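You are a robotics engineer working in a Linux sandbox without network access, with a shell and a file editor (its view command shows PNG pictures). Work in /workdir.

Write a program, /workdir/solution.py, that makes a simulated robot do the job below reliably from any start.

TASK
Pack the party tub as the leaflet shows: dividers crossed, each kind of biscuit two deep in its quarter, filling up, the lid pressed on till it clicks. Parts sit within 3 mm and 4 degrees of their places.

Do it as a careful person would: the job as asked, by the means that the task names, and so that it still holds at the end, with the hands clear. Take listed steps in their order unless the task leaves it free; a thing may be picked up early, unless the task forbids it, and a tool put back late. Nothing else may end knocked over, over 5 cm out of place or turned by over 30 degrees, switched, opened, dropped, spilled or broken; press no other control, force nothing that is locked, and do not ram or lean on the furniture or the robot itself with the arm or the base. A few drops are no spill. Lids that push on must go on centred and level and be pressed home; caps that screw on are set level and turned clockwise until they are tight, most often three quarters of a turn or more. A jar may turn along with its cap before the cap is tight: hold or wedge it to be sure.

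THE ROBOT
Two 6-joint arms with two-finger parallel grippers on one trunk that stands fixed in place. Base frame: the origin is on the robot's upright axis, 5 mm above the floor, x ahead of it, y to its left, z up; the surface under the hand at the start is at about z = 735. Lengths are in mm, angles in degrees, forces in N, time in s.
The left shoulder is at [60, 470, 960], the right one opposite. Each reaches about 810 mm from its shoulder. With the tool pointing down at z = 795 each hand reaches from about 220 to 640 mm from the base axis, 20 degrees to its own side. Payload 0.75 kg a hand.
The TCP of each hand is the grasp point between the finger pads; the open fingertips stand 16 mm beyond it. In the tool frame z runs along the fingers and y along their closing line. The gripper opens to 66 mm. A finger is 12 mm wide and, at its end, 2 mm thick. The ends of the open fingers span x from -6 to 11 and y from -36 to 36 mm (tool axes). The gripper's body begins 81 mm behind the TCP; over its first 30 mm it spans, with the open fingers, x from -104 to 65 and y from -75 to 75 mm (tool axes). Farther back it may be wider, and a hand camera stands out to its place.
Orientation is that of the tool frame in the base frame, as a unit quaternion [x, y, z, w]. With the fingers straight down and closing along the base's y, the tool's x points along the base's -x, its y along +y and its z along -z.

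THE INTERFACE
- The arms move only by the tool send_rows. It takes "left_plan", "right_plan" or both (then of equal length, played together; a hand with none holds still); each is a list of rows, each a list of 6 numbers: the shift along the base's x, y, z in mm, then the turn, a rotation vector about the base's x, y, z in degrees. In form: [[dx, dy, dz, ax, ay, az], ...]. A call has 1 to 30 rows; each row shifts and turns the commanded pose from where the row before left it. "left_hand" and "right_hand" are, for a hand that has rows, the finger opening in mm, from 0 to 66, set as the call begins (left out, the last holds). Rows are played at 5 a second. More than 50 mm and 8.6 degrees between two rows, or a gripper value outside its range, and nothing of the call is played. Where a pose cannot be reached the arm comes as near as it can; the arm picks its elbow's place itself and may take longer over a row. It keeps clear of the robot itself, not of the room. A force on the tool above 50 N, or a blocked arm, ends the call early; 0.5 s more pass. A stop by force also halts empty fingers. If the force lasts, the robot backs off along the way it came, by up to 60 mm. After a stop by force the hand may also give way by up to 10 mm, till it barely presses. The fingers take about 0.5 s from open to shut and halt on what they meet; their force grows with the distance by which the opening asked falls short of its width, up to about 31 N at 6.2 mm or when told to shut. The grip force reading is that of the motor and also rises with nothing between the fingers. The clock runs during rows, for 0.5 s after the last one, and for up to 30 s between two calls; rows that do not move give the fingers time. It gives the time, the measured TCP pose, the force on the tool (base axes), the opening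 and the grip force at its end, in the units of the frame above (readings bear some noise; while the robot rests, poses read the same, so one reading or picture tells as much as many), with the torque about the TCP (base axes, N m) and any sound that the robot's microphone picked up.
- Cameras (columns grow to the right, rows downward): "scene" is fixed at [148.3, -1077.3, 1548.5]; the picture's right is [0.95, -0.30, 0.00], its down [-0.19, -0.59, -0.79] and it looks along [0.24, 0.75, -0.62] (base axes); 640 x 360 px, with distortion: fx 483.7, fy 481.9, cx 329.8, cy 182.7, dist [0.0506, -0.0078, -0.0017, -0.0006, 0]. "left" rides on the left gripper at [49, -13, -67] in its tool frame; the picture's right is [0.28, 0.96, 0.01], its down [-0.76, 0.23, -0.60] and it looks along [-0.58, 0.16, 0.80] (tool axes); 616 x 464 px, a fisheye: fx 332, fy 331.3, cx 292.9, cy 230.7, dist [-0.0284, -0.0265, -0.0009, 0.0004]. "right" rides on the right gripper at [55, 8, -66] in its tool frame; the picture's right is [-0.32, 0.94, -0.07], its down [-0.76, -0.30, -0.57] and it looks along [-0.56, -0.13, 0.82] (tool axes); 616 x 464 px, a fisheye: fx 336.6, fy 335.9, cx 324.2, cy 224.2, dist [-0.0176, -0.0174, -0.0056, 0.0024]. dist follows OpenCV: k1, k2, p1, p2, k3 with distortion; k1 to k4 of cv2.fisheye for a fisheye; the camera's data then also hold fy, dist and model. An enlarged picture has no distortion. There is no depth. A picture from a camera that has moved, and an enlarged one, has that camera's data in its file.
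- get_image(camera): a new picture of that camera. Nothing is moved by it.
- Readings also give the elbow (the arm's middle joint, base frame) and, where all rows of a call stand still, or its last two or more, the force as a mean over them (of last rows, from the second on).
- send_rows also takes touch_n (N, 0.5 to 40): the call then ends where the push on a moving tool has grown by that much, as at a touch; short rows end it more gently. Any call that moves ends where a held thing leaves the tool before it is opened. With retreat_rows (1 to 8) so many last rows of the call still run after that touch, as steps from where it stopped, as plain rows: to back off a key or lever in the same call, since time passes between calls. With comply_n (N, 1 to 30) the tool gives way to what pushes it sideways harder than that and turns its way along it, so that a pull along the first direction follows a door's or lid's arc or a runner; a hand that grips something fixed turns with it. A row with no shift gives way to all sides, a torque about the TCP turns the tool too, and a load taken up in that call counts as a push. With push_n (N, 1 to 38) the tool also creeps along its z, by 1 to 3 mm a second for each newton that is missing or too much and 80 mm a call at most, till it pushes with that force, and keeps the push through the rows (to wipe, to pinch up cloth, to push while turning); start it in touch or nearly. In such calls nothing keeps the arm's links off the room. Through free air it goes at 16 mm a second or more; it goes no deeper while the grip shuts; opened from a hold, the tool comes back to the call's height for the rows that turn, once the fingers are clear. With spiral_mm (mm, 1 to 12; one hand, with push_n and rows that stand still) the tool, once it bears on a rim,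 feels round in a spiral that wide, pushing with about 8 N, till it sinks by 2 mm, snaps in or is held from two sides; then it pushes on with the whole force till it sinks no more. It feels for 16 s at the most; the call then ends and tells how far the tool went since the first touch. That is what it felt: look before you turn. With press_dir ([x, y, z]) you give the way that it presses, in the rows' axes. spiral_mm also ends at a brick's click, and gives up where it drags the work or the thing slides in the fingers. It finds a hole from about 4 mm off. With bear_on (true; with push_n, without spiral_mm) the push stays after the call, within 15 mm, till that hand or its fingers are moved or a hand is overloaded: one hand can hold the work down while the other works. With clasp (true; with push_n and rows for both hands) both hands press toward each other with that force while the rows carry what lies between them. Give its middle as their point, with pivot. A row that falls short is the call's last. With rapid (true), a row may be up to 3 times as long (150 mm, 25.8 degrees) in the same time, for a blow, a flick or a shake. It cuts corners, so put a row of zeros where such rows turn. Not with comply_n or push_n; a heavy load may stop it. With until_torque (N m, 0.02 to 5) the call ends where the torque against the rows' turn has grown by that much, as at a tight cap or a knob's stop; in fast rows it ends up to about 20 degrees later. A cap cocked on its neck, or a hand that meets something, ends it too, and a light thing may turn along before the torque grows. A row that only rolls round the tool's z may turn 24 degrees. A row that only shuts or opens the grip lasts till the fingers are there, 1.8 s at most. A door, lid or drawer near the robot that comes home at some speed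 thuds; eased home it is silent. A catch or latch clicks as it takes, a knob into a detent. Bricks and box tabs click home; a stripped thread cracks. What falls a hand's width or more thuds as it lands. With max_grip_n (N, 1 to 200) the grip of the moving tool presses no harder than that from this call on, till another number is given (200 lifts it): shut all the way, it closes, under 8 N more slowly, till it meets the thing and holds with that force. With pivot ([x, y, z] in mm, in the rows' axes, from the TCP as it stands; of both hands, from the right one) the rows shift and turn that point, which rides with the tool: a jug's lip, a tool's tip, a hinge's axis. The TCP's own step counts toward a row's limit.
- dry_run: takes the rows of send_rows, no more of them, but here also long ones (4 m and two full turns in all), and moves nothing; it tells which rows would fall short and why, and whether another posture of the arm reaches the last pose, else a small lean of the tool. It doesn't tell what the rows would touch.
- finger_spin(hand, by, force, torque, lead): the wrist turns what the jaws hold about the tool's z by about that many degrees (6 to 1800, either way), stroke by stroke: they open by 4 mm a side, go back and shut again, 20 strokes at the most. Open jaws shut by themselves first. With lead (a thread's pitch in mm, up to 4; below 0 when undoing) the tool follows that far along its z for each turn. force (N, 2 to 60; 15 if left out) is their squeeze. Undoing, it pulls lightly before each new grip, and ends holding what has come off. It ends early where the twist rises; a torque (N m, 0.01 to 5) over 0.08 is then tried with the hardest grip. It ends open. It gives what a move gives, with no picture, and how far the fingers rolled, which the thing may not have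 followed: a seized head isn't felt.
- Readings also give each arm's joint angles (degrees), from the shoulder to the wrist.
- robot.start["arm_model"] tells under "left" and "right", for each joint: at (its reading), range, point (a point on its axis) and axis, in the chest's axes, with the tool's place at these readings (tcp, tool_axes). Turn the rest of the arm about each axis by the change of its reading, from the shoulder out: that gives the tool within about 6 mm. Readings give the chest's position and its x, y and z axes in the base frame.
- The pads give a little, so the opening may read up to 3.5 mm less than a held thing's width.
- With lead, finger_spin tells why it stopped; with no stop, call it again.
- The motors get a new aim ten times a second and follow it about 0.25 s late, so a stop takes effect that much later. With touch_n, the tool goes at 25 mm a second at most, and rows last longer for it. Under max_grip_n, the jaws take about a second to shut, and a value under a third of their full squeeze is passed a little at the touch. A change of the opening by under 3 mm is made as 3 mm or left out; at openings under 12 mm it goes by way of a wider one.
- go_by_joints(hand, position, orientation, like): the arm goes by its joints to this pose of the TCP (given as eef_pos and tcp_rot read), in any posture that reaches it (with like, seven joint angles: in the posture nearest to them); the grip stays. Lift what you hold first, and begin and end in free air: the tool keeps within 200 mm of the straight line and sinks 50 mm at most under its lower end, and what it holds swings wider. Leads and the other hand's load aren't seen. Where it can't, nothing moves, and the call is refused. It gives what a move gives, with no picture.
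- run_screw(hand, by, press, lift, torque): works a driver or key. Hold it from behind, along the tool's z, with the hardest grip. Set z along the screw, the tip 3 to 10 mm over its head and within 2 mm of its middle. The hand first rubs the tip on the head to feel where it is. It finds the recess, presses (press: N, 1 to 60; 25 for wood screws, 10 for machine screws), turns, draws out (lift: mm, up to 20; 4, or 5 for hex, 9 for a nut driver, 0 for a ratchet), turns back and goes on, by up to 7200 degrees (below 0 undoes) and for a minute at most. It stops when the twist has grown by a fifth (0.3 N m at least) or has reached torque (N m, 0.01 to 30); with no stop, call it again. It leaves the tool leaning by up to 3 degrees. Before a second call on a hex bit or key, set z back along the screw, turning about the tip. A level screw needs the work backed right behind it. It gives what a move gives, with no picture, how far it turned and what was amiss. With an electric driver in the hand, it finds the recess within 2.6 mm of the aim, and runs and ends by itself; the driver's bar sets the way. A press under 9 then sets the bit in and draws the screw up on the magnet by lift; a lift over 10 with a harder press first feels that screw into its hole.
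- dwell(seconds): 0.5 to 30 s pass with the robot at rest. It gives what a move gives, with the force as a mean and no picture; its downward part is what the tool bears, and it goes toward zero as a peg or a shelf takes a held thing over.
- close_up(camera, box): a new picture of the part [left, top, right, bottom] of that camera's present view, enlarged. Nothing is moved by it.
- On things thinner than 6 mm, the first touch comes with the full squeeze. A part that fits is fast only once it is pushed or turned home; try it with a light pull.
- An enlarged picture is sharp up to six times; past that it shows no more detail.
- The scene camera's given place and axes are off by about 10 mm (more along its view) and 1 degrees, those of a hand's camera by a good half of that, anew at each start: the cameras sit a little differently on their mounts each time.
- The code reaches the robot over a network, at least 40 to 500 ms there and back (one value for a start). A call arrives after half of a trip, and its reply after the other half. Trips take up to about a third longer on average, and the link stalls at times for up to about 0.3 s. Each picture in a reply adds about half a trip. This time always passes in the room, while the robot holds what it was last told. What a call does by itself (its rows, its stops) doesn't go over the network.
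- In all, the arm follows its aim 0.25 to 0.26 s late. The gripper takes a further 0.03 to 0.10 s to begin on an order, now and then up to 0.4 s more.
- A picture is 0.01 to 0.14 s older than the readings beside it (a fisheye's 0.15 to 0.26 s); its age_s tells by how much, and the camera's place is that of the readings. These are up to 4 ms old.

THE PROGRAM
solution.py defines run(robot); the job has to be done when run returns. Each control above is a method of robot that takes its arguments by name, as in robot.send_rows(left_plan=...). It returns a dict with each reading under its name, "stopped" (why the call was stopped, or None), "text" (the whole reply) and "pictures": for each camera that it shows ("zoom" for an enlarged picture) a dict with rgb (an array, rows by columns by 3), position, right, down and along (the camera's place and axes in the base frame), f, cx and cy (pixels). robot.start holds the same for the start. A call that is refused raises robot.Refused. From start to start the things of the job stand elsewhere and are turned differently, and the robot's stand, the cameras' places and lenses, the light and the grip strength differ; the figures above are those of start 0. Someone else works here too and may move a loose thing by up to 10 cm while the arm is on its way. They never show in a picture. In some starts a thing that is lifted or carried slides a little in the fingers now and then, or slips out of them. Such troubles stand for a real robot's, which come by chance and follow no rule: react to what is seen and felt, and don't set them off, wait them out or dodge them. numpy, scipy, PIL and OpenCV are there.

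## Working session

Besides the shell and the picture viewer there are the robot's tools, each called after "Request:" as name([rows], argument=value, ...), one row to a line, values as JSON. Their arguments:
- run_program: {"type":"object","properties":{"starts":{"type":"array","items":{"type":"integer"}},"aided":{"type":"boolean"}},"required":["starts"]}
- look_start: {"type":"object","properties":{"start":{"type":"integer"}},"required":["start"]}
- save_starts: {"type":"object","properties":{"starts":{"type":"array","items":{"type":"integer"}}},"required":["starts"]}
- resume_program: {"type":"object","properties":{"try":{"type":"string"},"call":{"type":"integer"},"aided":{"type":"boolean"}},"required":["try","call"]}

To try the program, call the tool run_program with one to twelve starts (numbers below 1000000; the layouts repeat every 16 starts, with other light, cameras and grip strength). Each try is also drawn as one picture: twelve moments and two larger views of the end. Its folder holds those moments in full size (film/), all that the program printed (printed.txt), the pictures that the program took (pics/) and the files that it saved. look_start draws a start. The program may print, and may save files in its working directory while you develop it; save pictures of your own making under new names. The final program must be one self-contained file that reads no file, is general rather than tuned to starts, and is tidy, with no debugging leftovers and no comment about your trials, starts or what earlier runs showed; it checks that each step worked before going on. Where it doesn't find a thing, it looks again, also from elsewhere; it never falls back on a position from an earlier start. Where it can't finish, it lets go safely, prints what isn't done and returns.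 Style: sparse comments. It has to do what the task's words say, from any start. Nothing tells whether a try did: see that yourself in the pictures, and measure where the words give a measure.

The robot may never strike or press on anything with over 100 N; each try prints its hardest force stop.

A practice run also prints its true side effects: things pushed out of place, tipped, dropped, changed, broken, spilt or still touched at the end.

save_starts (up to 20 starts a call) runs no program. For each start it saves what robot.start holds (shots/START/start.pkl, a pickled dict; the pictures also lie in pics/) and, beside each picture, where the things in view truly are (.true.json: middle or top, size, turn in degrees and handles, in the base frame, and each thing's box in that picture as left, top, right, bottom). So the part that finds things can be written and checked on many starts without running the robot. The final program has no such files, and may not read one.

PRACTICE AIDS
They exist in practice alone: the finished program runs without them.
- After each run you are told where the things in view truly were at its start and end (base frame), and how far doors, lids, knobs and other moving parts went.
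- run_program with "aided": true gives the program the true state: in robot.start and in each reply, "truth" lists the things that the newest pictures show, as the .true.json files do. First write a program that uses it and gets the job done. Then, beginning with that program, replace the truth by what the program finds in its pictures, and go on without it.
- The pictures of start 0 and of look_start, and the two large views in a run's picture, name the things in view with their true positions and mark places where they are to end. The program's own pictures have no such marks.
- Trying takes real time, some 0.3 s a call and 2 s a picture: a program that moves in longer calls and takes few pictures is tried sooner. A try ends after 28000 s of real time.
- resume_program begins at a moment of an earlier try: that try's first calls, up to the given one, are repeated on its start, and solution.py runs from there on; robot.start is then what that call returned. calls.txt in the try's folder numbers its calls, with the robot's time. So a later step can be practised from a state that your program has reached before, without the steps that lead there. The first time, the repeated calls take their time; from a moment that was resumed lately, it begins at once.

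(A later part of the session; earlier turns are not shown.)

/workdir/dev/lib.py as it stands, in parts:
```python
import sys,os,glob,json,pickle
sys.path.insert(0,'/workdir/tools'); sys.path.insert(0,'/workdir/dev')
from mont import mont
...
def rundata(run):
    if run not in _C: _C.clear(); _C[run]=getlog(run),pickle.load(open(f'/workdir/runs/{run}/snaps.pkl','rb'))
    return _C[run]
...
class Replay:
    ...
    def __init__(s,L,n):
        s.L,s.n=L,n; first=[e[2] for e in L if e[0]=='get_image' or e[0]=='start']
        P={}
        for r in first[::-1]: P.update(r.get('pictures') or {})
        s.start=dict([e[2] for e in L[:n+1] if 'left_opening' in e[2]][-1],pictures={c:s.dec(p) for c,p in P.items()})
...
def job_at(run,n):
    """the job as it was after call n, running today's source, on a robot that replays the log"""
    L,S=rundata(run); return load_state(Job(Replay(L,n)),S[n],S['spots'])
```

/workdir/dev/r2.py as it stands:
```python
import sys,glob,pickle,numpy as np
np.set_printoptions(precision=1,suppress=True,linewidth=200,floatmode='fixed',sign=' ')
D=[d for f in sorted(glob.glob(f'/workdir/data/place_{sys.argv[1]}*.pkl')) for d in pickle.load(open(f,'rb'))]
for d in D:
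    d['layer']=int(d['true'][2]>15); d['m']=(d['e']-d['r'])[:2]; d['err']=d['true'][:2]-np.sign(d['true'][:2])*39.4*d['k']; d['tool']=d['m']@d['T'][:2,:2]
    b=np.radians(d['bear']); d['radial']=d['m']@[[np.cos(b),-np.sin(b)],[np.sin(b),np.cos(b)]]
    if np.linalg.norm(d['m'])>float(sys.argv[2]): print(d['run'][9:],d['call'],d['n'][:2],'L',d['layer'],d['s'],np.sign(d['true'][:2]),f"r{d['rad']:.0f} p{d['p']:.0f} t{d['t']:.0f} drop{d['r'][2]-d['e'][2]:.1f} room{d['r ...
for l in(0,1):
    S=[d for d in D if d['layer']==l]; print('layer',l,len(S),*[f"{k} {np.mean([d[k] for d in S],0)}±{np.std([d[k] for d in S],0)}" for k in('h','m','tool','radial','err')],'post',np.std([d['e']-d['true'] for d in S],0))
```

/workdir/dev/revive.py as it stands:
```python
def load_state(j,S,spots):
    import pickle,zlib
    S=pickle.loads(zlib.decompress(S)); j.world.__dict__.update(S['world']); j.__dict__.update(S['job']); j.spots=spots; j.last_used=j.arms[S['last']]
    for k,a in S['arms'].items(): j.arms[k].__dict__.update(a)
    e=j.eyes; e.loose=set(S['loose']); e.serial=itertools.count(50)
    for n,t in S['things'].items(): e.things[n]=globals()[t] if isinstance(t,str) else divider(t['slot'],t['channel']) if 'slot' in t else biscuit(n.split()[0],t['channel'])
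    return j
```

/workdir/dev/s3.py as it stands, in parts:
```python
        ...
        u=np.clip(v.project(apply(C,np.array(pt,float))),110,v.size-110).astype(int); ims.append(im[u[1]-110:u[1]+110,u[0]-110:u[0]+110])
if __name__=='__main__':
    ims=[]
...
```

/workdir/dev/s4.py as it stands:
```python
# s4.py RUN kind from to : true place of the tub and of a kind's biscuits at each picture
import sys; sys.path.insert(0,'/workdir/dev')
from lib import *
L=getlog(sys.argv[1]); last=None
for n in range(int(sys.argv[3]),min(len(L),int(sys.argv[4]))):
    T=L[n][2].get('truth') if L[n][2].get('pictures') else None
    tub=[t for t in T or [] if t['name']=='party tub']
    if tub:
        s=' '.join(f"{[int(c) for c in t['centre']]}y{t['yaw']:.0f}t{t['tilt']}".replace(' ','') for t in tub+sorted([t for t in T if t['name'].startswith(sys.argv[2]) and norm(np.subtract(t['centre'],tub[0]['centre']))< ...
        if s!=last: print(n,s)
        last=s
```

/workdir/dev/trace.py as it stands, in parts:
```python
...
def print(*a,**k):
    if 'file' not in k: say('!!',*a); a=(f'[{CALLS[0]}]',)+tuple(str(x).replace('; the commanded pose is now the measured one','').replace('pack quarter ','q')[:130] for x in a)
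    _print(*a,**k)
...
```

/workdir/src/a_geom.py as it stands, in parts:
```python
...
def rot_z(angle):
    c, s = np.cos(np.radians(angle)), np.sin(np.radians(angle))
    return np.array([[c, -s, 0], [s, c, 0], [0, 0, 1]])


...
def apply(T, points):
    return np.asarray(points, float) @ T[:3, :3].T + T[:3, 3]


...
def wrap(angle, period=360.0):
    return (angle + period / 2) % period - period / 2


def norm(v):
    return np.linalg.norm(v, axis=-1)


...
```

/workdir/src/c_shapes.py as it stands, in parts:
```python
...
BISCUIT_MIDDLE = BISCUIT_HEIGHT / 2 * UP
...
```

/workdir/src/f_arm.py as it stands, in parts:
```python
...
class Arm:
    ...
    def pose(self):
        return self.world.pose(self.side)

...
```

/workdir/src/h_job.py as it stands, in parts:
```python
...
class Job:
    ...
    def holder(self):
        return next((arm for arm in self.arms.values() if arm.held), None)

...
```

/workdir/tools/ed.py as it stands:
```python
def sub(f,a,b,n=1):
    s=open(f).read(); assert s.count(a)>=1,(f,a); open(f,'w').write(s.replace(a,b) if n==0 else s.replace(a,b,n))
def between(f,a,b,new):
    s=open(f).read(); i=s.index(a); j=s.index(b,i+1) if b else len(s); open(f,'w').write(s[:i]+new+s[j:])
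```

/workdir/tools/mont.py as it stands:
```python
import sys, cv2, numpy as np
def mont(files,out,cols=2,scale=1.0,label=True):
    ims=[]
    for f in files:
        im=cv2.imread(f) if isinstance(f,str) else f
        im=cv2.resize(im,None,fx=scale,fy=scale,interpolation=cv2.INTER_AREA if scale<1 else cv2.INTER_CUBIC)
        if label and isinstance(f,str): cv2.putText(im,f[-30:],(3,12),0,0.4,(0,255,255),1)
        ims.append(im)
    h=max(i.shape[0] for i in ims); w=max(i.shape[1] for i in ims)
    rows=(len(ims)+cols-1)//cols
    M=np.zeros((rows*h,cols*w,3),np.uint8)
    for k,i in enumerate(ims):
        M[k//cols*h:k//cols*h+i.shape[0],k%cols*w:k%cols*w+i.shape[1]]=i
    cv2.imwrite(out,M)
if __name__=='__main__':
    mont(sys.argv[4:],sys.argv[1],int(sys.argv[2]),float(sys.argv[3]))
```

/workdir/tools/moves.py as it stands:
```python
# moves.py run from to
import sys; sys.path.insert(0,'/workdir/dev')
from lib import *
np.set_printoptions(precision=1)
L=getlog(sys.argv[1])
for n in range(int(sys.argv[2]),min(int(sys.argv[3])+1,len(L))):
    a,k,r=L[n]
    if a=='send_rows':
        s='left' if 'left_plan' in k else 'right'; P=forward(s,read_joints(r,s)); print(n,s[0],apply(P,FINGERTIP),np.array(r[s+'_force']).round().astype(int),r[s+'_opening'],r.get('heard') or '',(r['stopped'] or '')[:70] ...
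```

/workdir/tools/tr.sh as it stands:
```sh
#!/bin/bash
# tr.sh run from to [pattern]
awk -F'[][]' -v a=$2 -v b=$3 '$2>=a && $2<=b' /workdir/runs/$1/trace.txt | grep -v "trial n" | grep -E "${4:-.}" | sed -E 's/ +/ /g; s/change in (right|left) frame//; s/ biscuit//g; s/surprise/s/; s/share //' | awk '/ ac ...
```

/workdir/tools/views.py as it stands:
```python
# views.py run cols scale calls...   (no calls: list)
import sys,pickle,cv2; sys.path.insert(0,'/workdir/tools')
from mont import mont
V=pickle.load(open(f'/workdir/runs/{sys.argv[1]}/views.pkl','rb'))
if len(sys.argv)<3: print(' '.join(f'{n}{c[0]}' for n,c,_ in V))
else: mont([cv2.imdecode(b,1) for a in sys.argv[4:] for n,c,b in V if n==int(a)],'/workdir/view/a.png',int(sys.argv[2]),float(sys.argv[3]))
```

```bash
cd /workdir && python3 dev/r2.py 021 1.6 | cut -c1-200; python3 dev/s4.py 023_start48 butter 130 145; python3 tools/moves.py 023_start48 135 141; python3 dev/s4.py 023_start52 choc 230 243; python3 tools/moves.py 023_start52 234 240
```

```text
32 141 st L 0 r [-1.0 -1.0] r468 p0 t0 drop9.7 room1.4 pre [-0.0 -0.1] moved [ 3.5 -1.4] tool [ 1.4 -3.5] rad [ 0.4 -3.7] dtub [ 0.0  0.0  0.0]
32 162 st L 0 r [-1.0 -1.0] r468 p0 t0 drop8.6 room1.8 pre [-0.1  0.4] moved [ 0.6 -2.0] tool [ 2.0 -0.6] rad [-1.5 -1.5] dtub [ 0.0  0.0  0.0]
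32 180 st L 0 r [-1.0 -1.0] r468 p0 t6 drop8.5 room0.6 pre [ 0.7 -0.3] moved [-1.7 -0.2] tool [ 0.2  1.7] rad [-1.0  1.4] dtub [ 0.0  0.0  0.0]
33 99 bu L 0 r [-1.0  1.0] r344 p0 t0 drop7.7 room0.4 pre [ 0.1  0.5] moved [ 2.0 -2.5] tool [-2.0 -2.5] rad [ 0.2 -3.2] dtub [ 0.0  0.0  0.0]
33 116 bu L 0 r [-1.0  1.0] r344 p0 t0 drop8.2 room1.3 pre [-1.7 -0.2] moved [ 1.8 -1.1] tool [-1.8 -1.1] rad [ 0.8 -1.9] dtub [ 0.0  0.0  0.0]
33 150 bu L 0 r [-1.0  1.0] r345 p0 t6 drop9.3 room0.5 pre [-1.3 -0.4] moved [ 3.3  2.4] tool [-3.3  2.5] rad [ 4.1  0.1] dtub [ 0.0  3.0 -1.0]
34 171 ch L 0 r [ 1.0 -1.0] r325 p0 t0 drop8.2 room1.5 pre [ 0.6 -0.2] moved [-0.6  2.7] tool [ 0.6  2.7] rad [ 0.9  2.6] dtub [ 0.0  0.0  0.0]
35 189 pa L 1 r [-1.0  1.0] r573 p3 t3 drop10.2 room1.0 pre [ 282.2 -104.1] moved [ 2.7  0.8] tool [-2.7  0.8] rad [ 2.8 -0.6] dtub [ 0.0  0.0  0.0]
35 208 pa L 1 r [-1.0  1.0] r575 p0 t8 drop7.9 room0.7 pre [ 283.5 -103.9] moved [ 0.1  1.6] tool [-0.1  1.6] rad [ 0.9  1.3] dtub [ 0.0  0.0  0.0]
35 225 ch L 0 r [-1.0  1.0] r610 p12 t2 drop8.5 room-1.4 pre [  74.9 -116.6] moved [ 1.8  0.1] tool [-1.8  0.1] rad [ 1.6 -1.0] dtub [ 0.0  0.0  0.0]
36 291 st L 1 r [-1.0 -1.0] r507 p0 t2 drop3.9 room4.0 pre [-0.0  2.0] moved [-1.8 -1.7] tool [ 1.7  1.8] rad [-2.4  0.8] dtub [ 0.0  0.0  0.0]
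37 97 bu L 0 l [-1.0  1.0] r576 p0 t1 drop8.9 room1.1 pre [-0.6  0.4] moved [ 2.9  4.2] tool [-2.9  4.2] rad [-3.6  3.6] dtub [ 0.0  0.0  0.0]
37 164 st L 0 r [-1.0 -1.0] r521 p0 t4 drop4.6 room2.1 pre [ 1.4 -0.7] moved [-1.7  0.3] tool [ 1.7  0.3] rad [-1.4  1.0] dtub [ 1.0 -1.0  0.0]
37 302 st L 1 r [-1.0 -1.0] r519 p0 t3 drop2.2 room4.5 pre [ 2.2 -0.9] moved [-2.4  0.4] tool [ 2.4  0.4] rad [-2.0  1.4] dtub [ 0.0  0.0  0.0]
38 111 bu L 0 r [-1.0  1.0] r370 p0 t0 drop9.1 room0.7 pre [-0.4 -0.4] moved [-3.4  0.3] tool [-0.3  3.4] rad [-1.3  3.1] dtub [-2.0  1.0  0.0]
44 104 bu L 0 r [-1.0  1.0] r442 p0 t3 drop8.7 room0.4 pre [-1.6 -0.6] moved [ 1.5  1.0] tool [-1.0 -1.5] rad [ 1.7 -0.6] dtub [-1.0  0.0  0.0]
44 165 pa L 0 r [ 1.0 -1.0] r440 p0 t0 drop7.1 room0.7 pre [-2.3 -0.7] moved [ 2.2  0.9] tool [-2.2  0.9] rad [ 2.3 -0.7] dtub [ 0.0  0.0  0.0]
45 129 bu L 0 r [-1.0  1.0] r493 p0 t1 drop8.4 room1.0 pre [-0.4  0.7] moved [ 1.9 -0.2] tool [-1.9 -0.2] rad [ 1.3 -1.5] dtub [ 0.0  0.0  0.0]
47 186 ch L 0 r [ 1.0  1.0] r513 p0 t0 drop8.6 room1.0 pre [ 0.6 -0.5] moved [-0.7  4.5] tool [ 0.7  4.5] rad [ 2.5  3.8] dtub [ 1.0  3.0  0.0]
layer 0 49 h [ 1.5 -8.7  1.4]±[ 10.6  45.1   3.0] m [ 0.4  0.2]±[ 1.3  1.3] tool [-0.3  0.1]±[ 1.1  1.4] radial [ 0.3  0.0]±[ 1.2  1.4] err [-0.1  2.8]±[  1.6  16.3] post [ 10.9  16.2   0.5]
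layer 1 42 h [13.7 -5.0  1.2]±[ 60.2  22.1   5.6] m [-0.1 -0.0]±[ 0.7  0.6] tool [-0.1  0.1]±[ 0.8  0.6] radial [ 0.0  0.1]±[ 0.8  0.5] err [-10.3   1.6]±[ 44.8   6.6] post [ 60.7  21.8   6.2]
134 [385,-61,757]y-98t0
138 [385,-61,757]y-98t0 [354,-15,756]y-144t2
143 [385,-61,757]y-98t0 [353,-16,744]y-144t0
135 l [355.8 -11.2 752.4] [-13  20   3] 38.8  
136 l [356.7 -13.7 757.7] [-4  5 -2] 38.8  
137 l [356.6 -13.3 755.7] [ 14 -23  -5] 38.8  
139 l [356.2 -13.8 746.8] [-6 10  4] 38.8  
140 l [356.2 -13.9 746.8] [-11  19   4] 42.8  
141 l [356.2 -13.3 826.5] [ 0  0 -7] 42.8  
235 [422,-41,761]y-100t0
237 [422,-41,761]y-100t0 [465,-9,760]y-57t7
242 [422,-41,761]y-100t0 [465,-7,748]y-57t0
234 r [464.3  -5.5 810.7] [ -9 -10   3] 39.5  
236 r [463.1  -3.9 766.1] [ 3  2  5] 39.5  
238 r [463.4  -4.1 757.6] [-10 -10   5] 39.5  
239 r [464.4  -3.5 758.0] [-8 -9  4] 44.3  
240 r [465.6  -4.4 835.2] [-2 -2 -9] 44.3  
```

```bash
cd /workdir && cat > dev/s5.py <<'E'
# error of (held biscuit - tub) after the last watch before each placement, in tool axes
import sys,re; sys.path.insert(0,'/workdir/dev')
from lib import *
np.set_printoptions(precision=1)
def true_rel(T,kind,guess):
    tub=[t for t in T if t['name']=='party tub'][0]; k=tub['size'][0]/160
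    P=[(np.array(t['centre'])-tub['centre']+[0,0,23.4*k])@rot_z(wrap(tub['yaw'],90)) for t in T if t['name'].startswith(kind)]
    return min(P,key=lambda p:norm(p-guess)),k
def placements(run):
    L,S=rundata(run)
    for l in open(f'/workdir/runs/{run}/trace.txt'):
        n=int(l[1:l.index(']')]) if l[0]=='[' else 0
        if '== fetch_biscuit' in l: f=n
        if 'PLACE' in l and n<len(L): yield f,max(m for m in range(n) if L[m][0]=='get_image'),n
if __name__=='__main__':
  A=[]
  for run in sys.argv[1:]:
    out=[]
    for f,m,n in placements(run):
        j=job_at(run,m); L,_=rundata(run); arm=j.holder(); w=j.world
        e=apply(w.pose(arm.held,'tub'),BISCUIT_MIDDLE*w.scale); t,k=true_rel(L[m][2]['truth'],arm.held[:4],e); d=(e-t)@w.pose(arm.side,'tub')[:3,:3]
        h=apply(w.pose(arm.held,arm.side),BISCUIT_MIDDLE*w.scale)-apply(w.pose(arm.side+' grip',arm.side)@w.links[arm.held][1],BISCUIT_MIDDLE*w.scale)
        out.append(f'{m}{arm.held[:2]}{arm.side[0]} {d} h{h[::2]}'); A.append(np.r_[d,h])
    print(run[9:],f'k {w.scale/k:.3f}',re.sub(' +',' ','; '.join(out)))
  A=np.array(A); print(A.mean(0),A.std(0)); np.set_printoptions(precision=2); print(np.corrcoef(A.T)[:3])
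E
python3 dev/s5.py 023_start{48,49,52,53,54,56,61}
```

```text
48 k 0.998 138bul [-3.4 -0.2 -0.8] h[ 0.3 -0.2]; 208str [ 1.4 0.4 -0.7] h[-0.1 -0.3]; 248chr [ 1.5 0.2 -1.8] h[-0.1 -0.9]; 287par [-0.8 -1.1 -1.4] h[ 0.3 -0.8]; 309bul [-0.3 -1.0 -0.5] h[-0.1 -0.1]; 345str [ 1.5 0.1 -0.5] h[-0.2 1.1]; 385chr [-0.5 -1.0 -1.5] h[-0.2 -0.3]; 424par [-0.3 -0.3 -0.9] h[ 0.3 -0.4]
49 k 0.999 105bur [ 2.1 -0.6 -1.9] h[-0.7 -0.4]; 123str [-0.8 -1.0 -1.5] h[-0.3 0.2]; 140chr [ 0.1 -0.7 -2.1] h[ 0.5 -0.4]; 159par [-0.1 0.3 -1.5] h[-0.4 -0.7]Traceback (most recent call last):
  File "/workdir/dev/s5.py", line 21, in <module>
    e=apply(w.pose(arm.held,'tub'),BISCUIT_MIDDLE*w.scale); t,k=true_rel(L[m][2]['truth'],arm.held[:4],e); d=(e-t)@w.pose(arm.side,'tub')[:3,:3]
                                                                ~~~~~~~~^^^^^^^^^^^^^^^^^^^^^^^^^^^^^^^^^
  File "/workdir/dev/s5.py", line 6, in true_rel
    tub=[t for t in T if t['name']=='party tub'][0]; k=tub['size'][0]/160
        ~~~~~~~~~~~~~~~~~~~~~~~~~~~~~~~~~~~~~~~~^^^
IndexError: list index out of range
```

```bash
cd /workdir && python3 - <<'E'
import sys; sys.path.insert(0,'tools')
from ed import *
sub('dev/s5.py',"true_rel(L[m][2]['truth'],","true_rel(truth_at(L,m),")
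sub('dev/s5.py',"def placements","def truth_at(L,m): return L[m][2]['truth']+[t for e in L[:m] for t in e[2].get('truth') or [] if t['name']=='party tub'][-1:]\ndef placements")
E
python3 dev/s5.py 023_start{52,53,54,56,61}; tools/tr.sh 023_start48 122 139 | cut -c1-130; python3 tools/views.py 023_start48 2 1 134 138
```

```text
[122] fit right tub n44/45 0.98 s 0.9 =>  [ 0.6 -1.4 0.1 0.1 0.1 0.1] k 0.957
[122] fit right lower divider n48/60 0.80 s 2.6 =>  [-0.2 0.4 0.1 0.5 0.6 0.2] k 0.957
[122] fit right upper divider n44/56 0.79 s 1.0 =>  [ 0.4 0.3 0.3 -0.2 0.0 -0.2] k 0.957
[122] TUB est | true 
[122] == pack_biscuits
[122] == fetch_biscuit 0
[125] fit left butter 4 n42/42 1.00 s 0.8 =>  [-0.3 -0.7 -0.8 0.1 -0.0 0.6] k 0.957
[125] fit left pandan 1 n41/42 0.98 s 0.6 =>  [ 0.2 -0.0 -0.5 0.0 -0.1 -0.2] k 0.956
[125] fit left chocolate 2 n42/42 1.00 s 0.3 =>  [ 0.1 -0.0 -0.1 -0.0 -0.0 0.9] k 0.956
[125] fit left strawberry 7 n42/42 1.00 s 0.3 =>  [-0.1 0.0 -0.1 -0.0 0.0 0.3] k 0.956
[125] fit left strawberry 6 n35/35 1.00 s 0.1 =>  [-0.0 -0.0 -0.0 0.0 -0.0 0.1] k 0.956
[125] fit left butter 5 n24/24 1.00 s 1.1 =>  [-0.2 0.1 0.0 -0.1 -0.0 0.7] k 0.956
[125] notice_biscuits -> ['butter 4', 'pandan 1', 'chocolate 2', 'strawberry 7', 'strawberry 6', 'butter 5']
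[125] == take_biscuit left butter 4
[126] go left calls 1 err [-0.4 -0.2 0.8 -0.0 -0.1 0.2] F [1.93, -2.69, 4.79]
[127] fit left butter 4 n42/42 1.00 s 0.5 =>  [-0.0 -0.3 -0.2 0.0 0.0 1.0] k 0.956
[128] go left calls 1 err [ 0.2 -0.6 0.4 -0.1 -0.2 -0.1] F [-0.27, -0.72, 4.99]
[130] go left calls 2 err [ 0.5 0.0 0.6 -0.1 0.2 -0.1] F [1.36, -2.1, 4.57]
[130] close_on butter 4 tips in thing [0.4 0.0 6.3] pitch 0
[130] == close_on left butter 4 5
[131] grip (0, 5) {} -> 38.8 4.2
[132] == deliver_biscuit left
[132] == hover left
[133] go left calls 1 err [-0.4 1.4 -1.4 0.0 0.1 0.1] F [-2.46, 5.0, 2.81]
[134] fit left butter 4 n34/34 1.00 s 0.3 =>  [ 0.2 0.0 -0.2 -0.1 -0.3 0.0] k 0.956
[134] held butter 4 True slide [ 0.0 0.0 -0.0 -0.0 -0.0 0.0]
[134] fit left tub n49/53 0.92 s 2.2 =>  [ 2.0 -0.5 -0.2 0.3 -0.5 0.2] k 0.956
[137] go left calls 3 err [ 0.1 -0.7 0.4 -0.1 -0.0 -0.0] F [13.67, -22.74, -4.73]
[138] fit left butter 4 n34/34 1.00 s 0.1 =>  [ 0.0 -0.0 -0.1 -0.0 -0.0 0.0] k 0.956
[138] held butter 4 True slide [ 0.0 0.0 -0.0 -0.0 -0.0 0.0]
[138] fit left tub n71/91 0.78 s 1.0 =>  [-0.8 -0.3 0.4 0.0 0.1 0.1] k 0.957
[139] go left calls 1 err [ 0.0 -0.3 -0.1 -0.1 -0.1 0.1] F [-7.21, 13.39, 4.05]
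[139] PLACE bu l L 0 [ 0.1 -0.3 4.4] tilt 2 pitch 2 room 0.5 toolx [-0.0 1.0]Traceback (most recent call last):
  File "/workdir/dev/s5.py", line 22, in <module>
    e=apply(w.pose(arm.held,'tub'),BISCUIT_MIDDLE*w.scale); t,k=true_rel(truth_at(L,m),arm.held[:4],e); d=(e-t)@w.pose(arm.side,'tub')[:3,:3]
                                                                ~~~~~~~~^^^^^^^^^^^^^^^^^^^^^^^^^^^^^^
  File "/workdir/dev/s5.py", line 8, in true_rel
    return min(P,key=lambda p:norm(p-guess)),k
           ~~~^^^^^^^^^^^^^^^^^^^^^^^^^^^^^^
ValueError: min() iterable argument is empty
```

View /workdir/view/a.png

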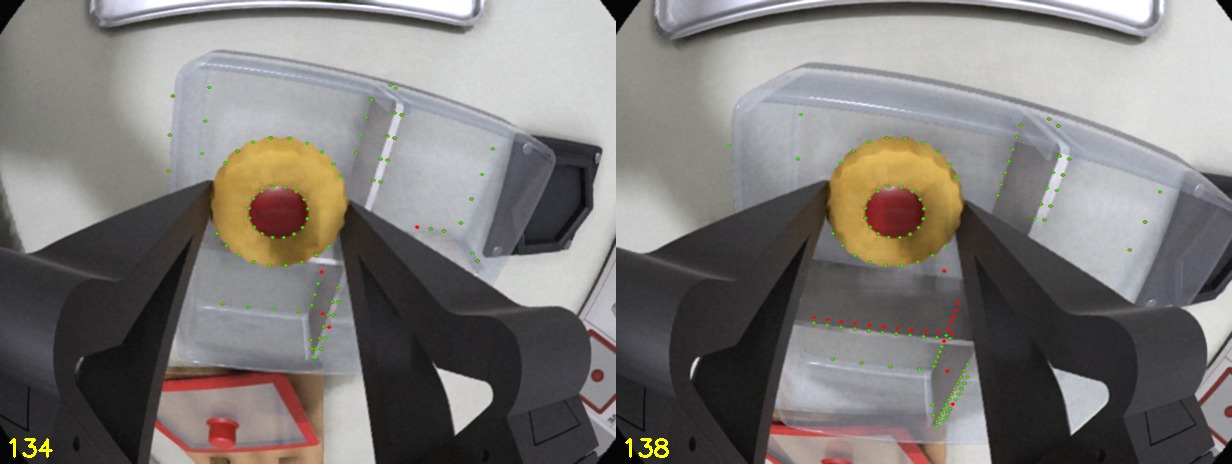

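```bash
cd /workdir && wc -l src/*.py dev/trace.py
```

```text
    98 src/a_geom.py
   184 src/b_view.py
   118 src/c_shapes.py
   151 src/d_world.py
   225 src/e_search.py
   169 src/f_arm.py
   323 src/g_eyes.py
   845 src/h_job.py
   155 dev/trace.py
  2268 total
```

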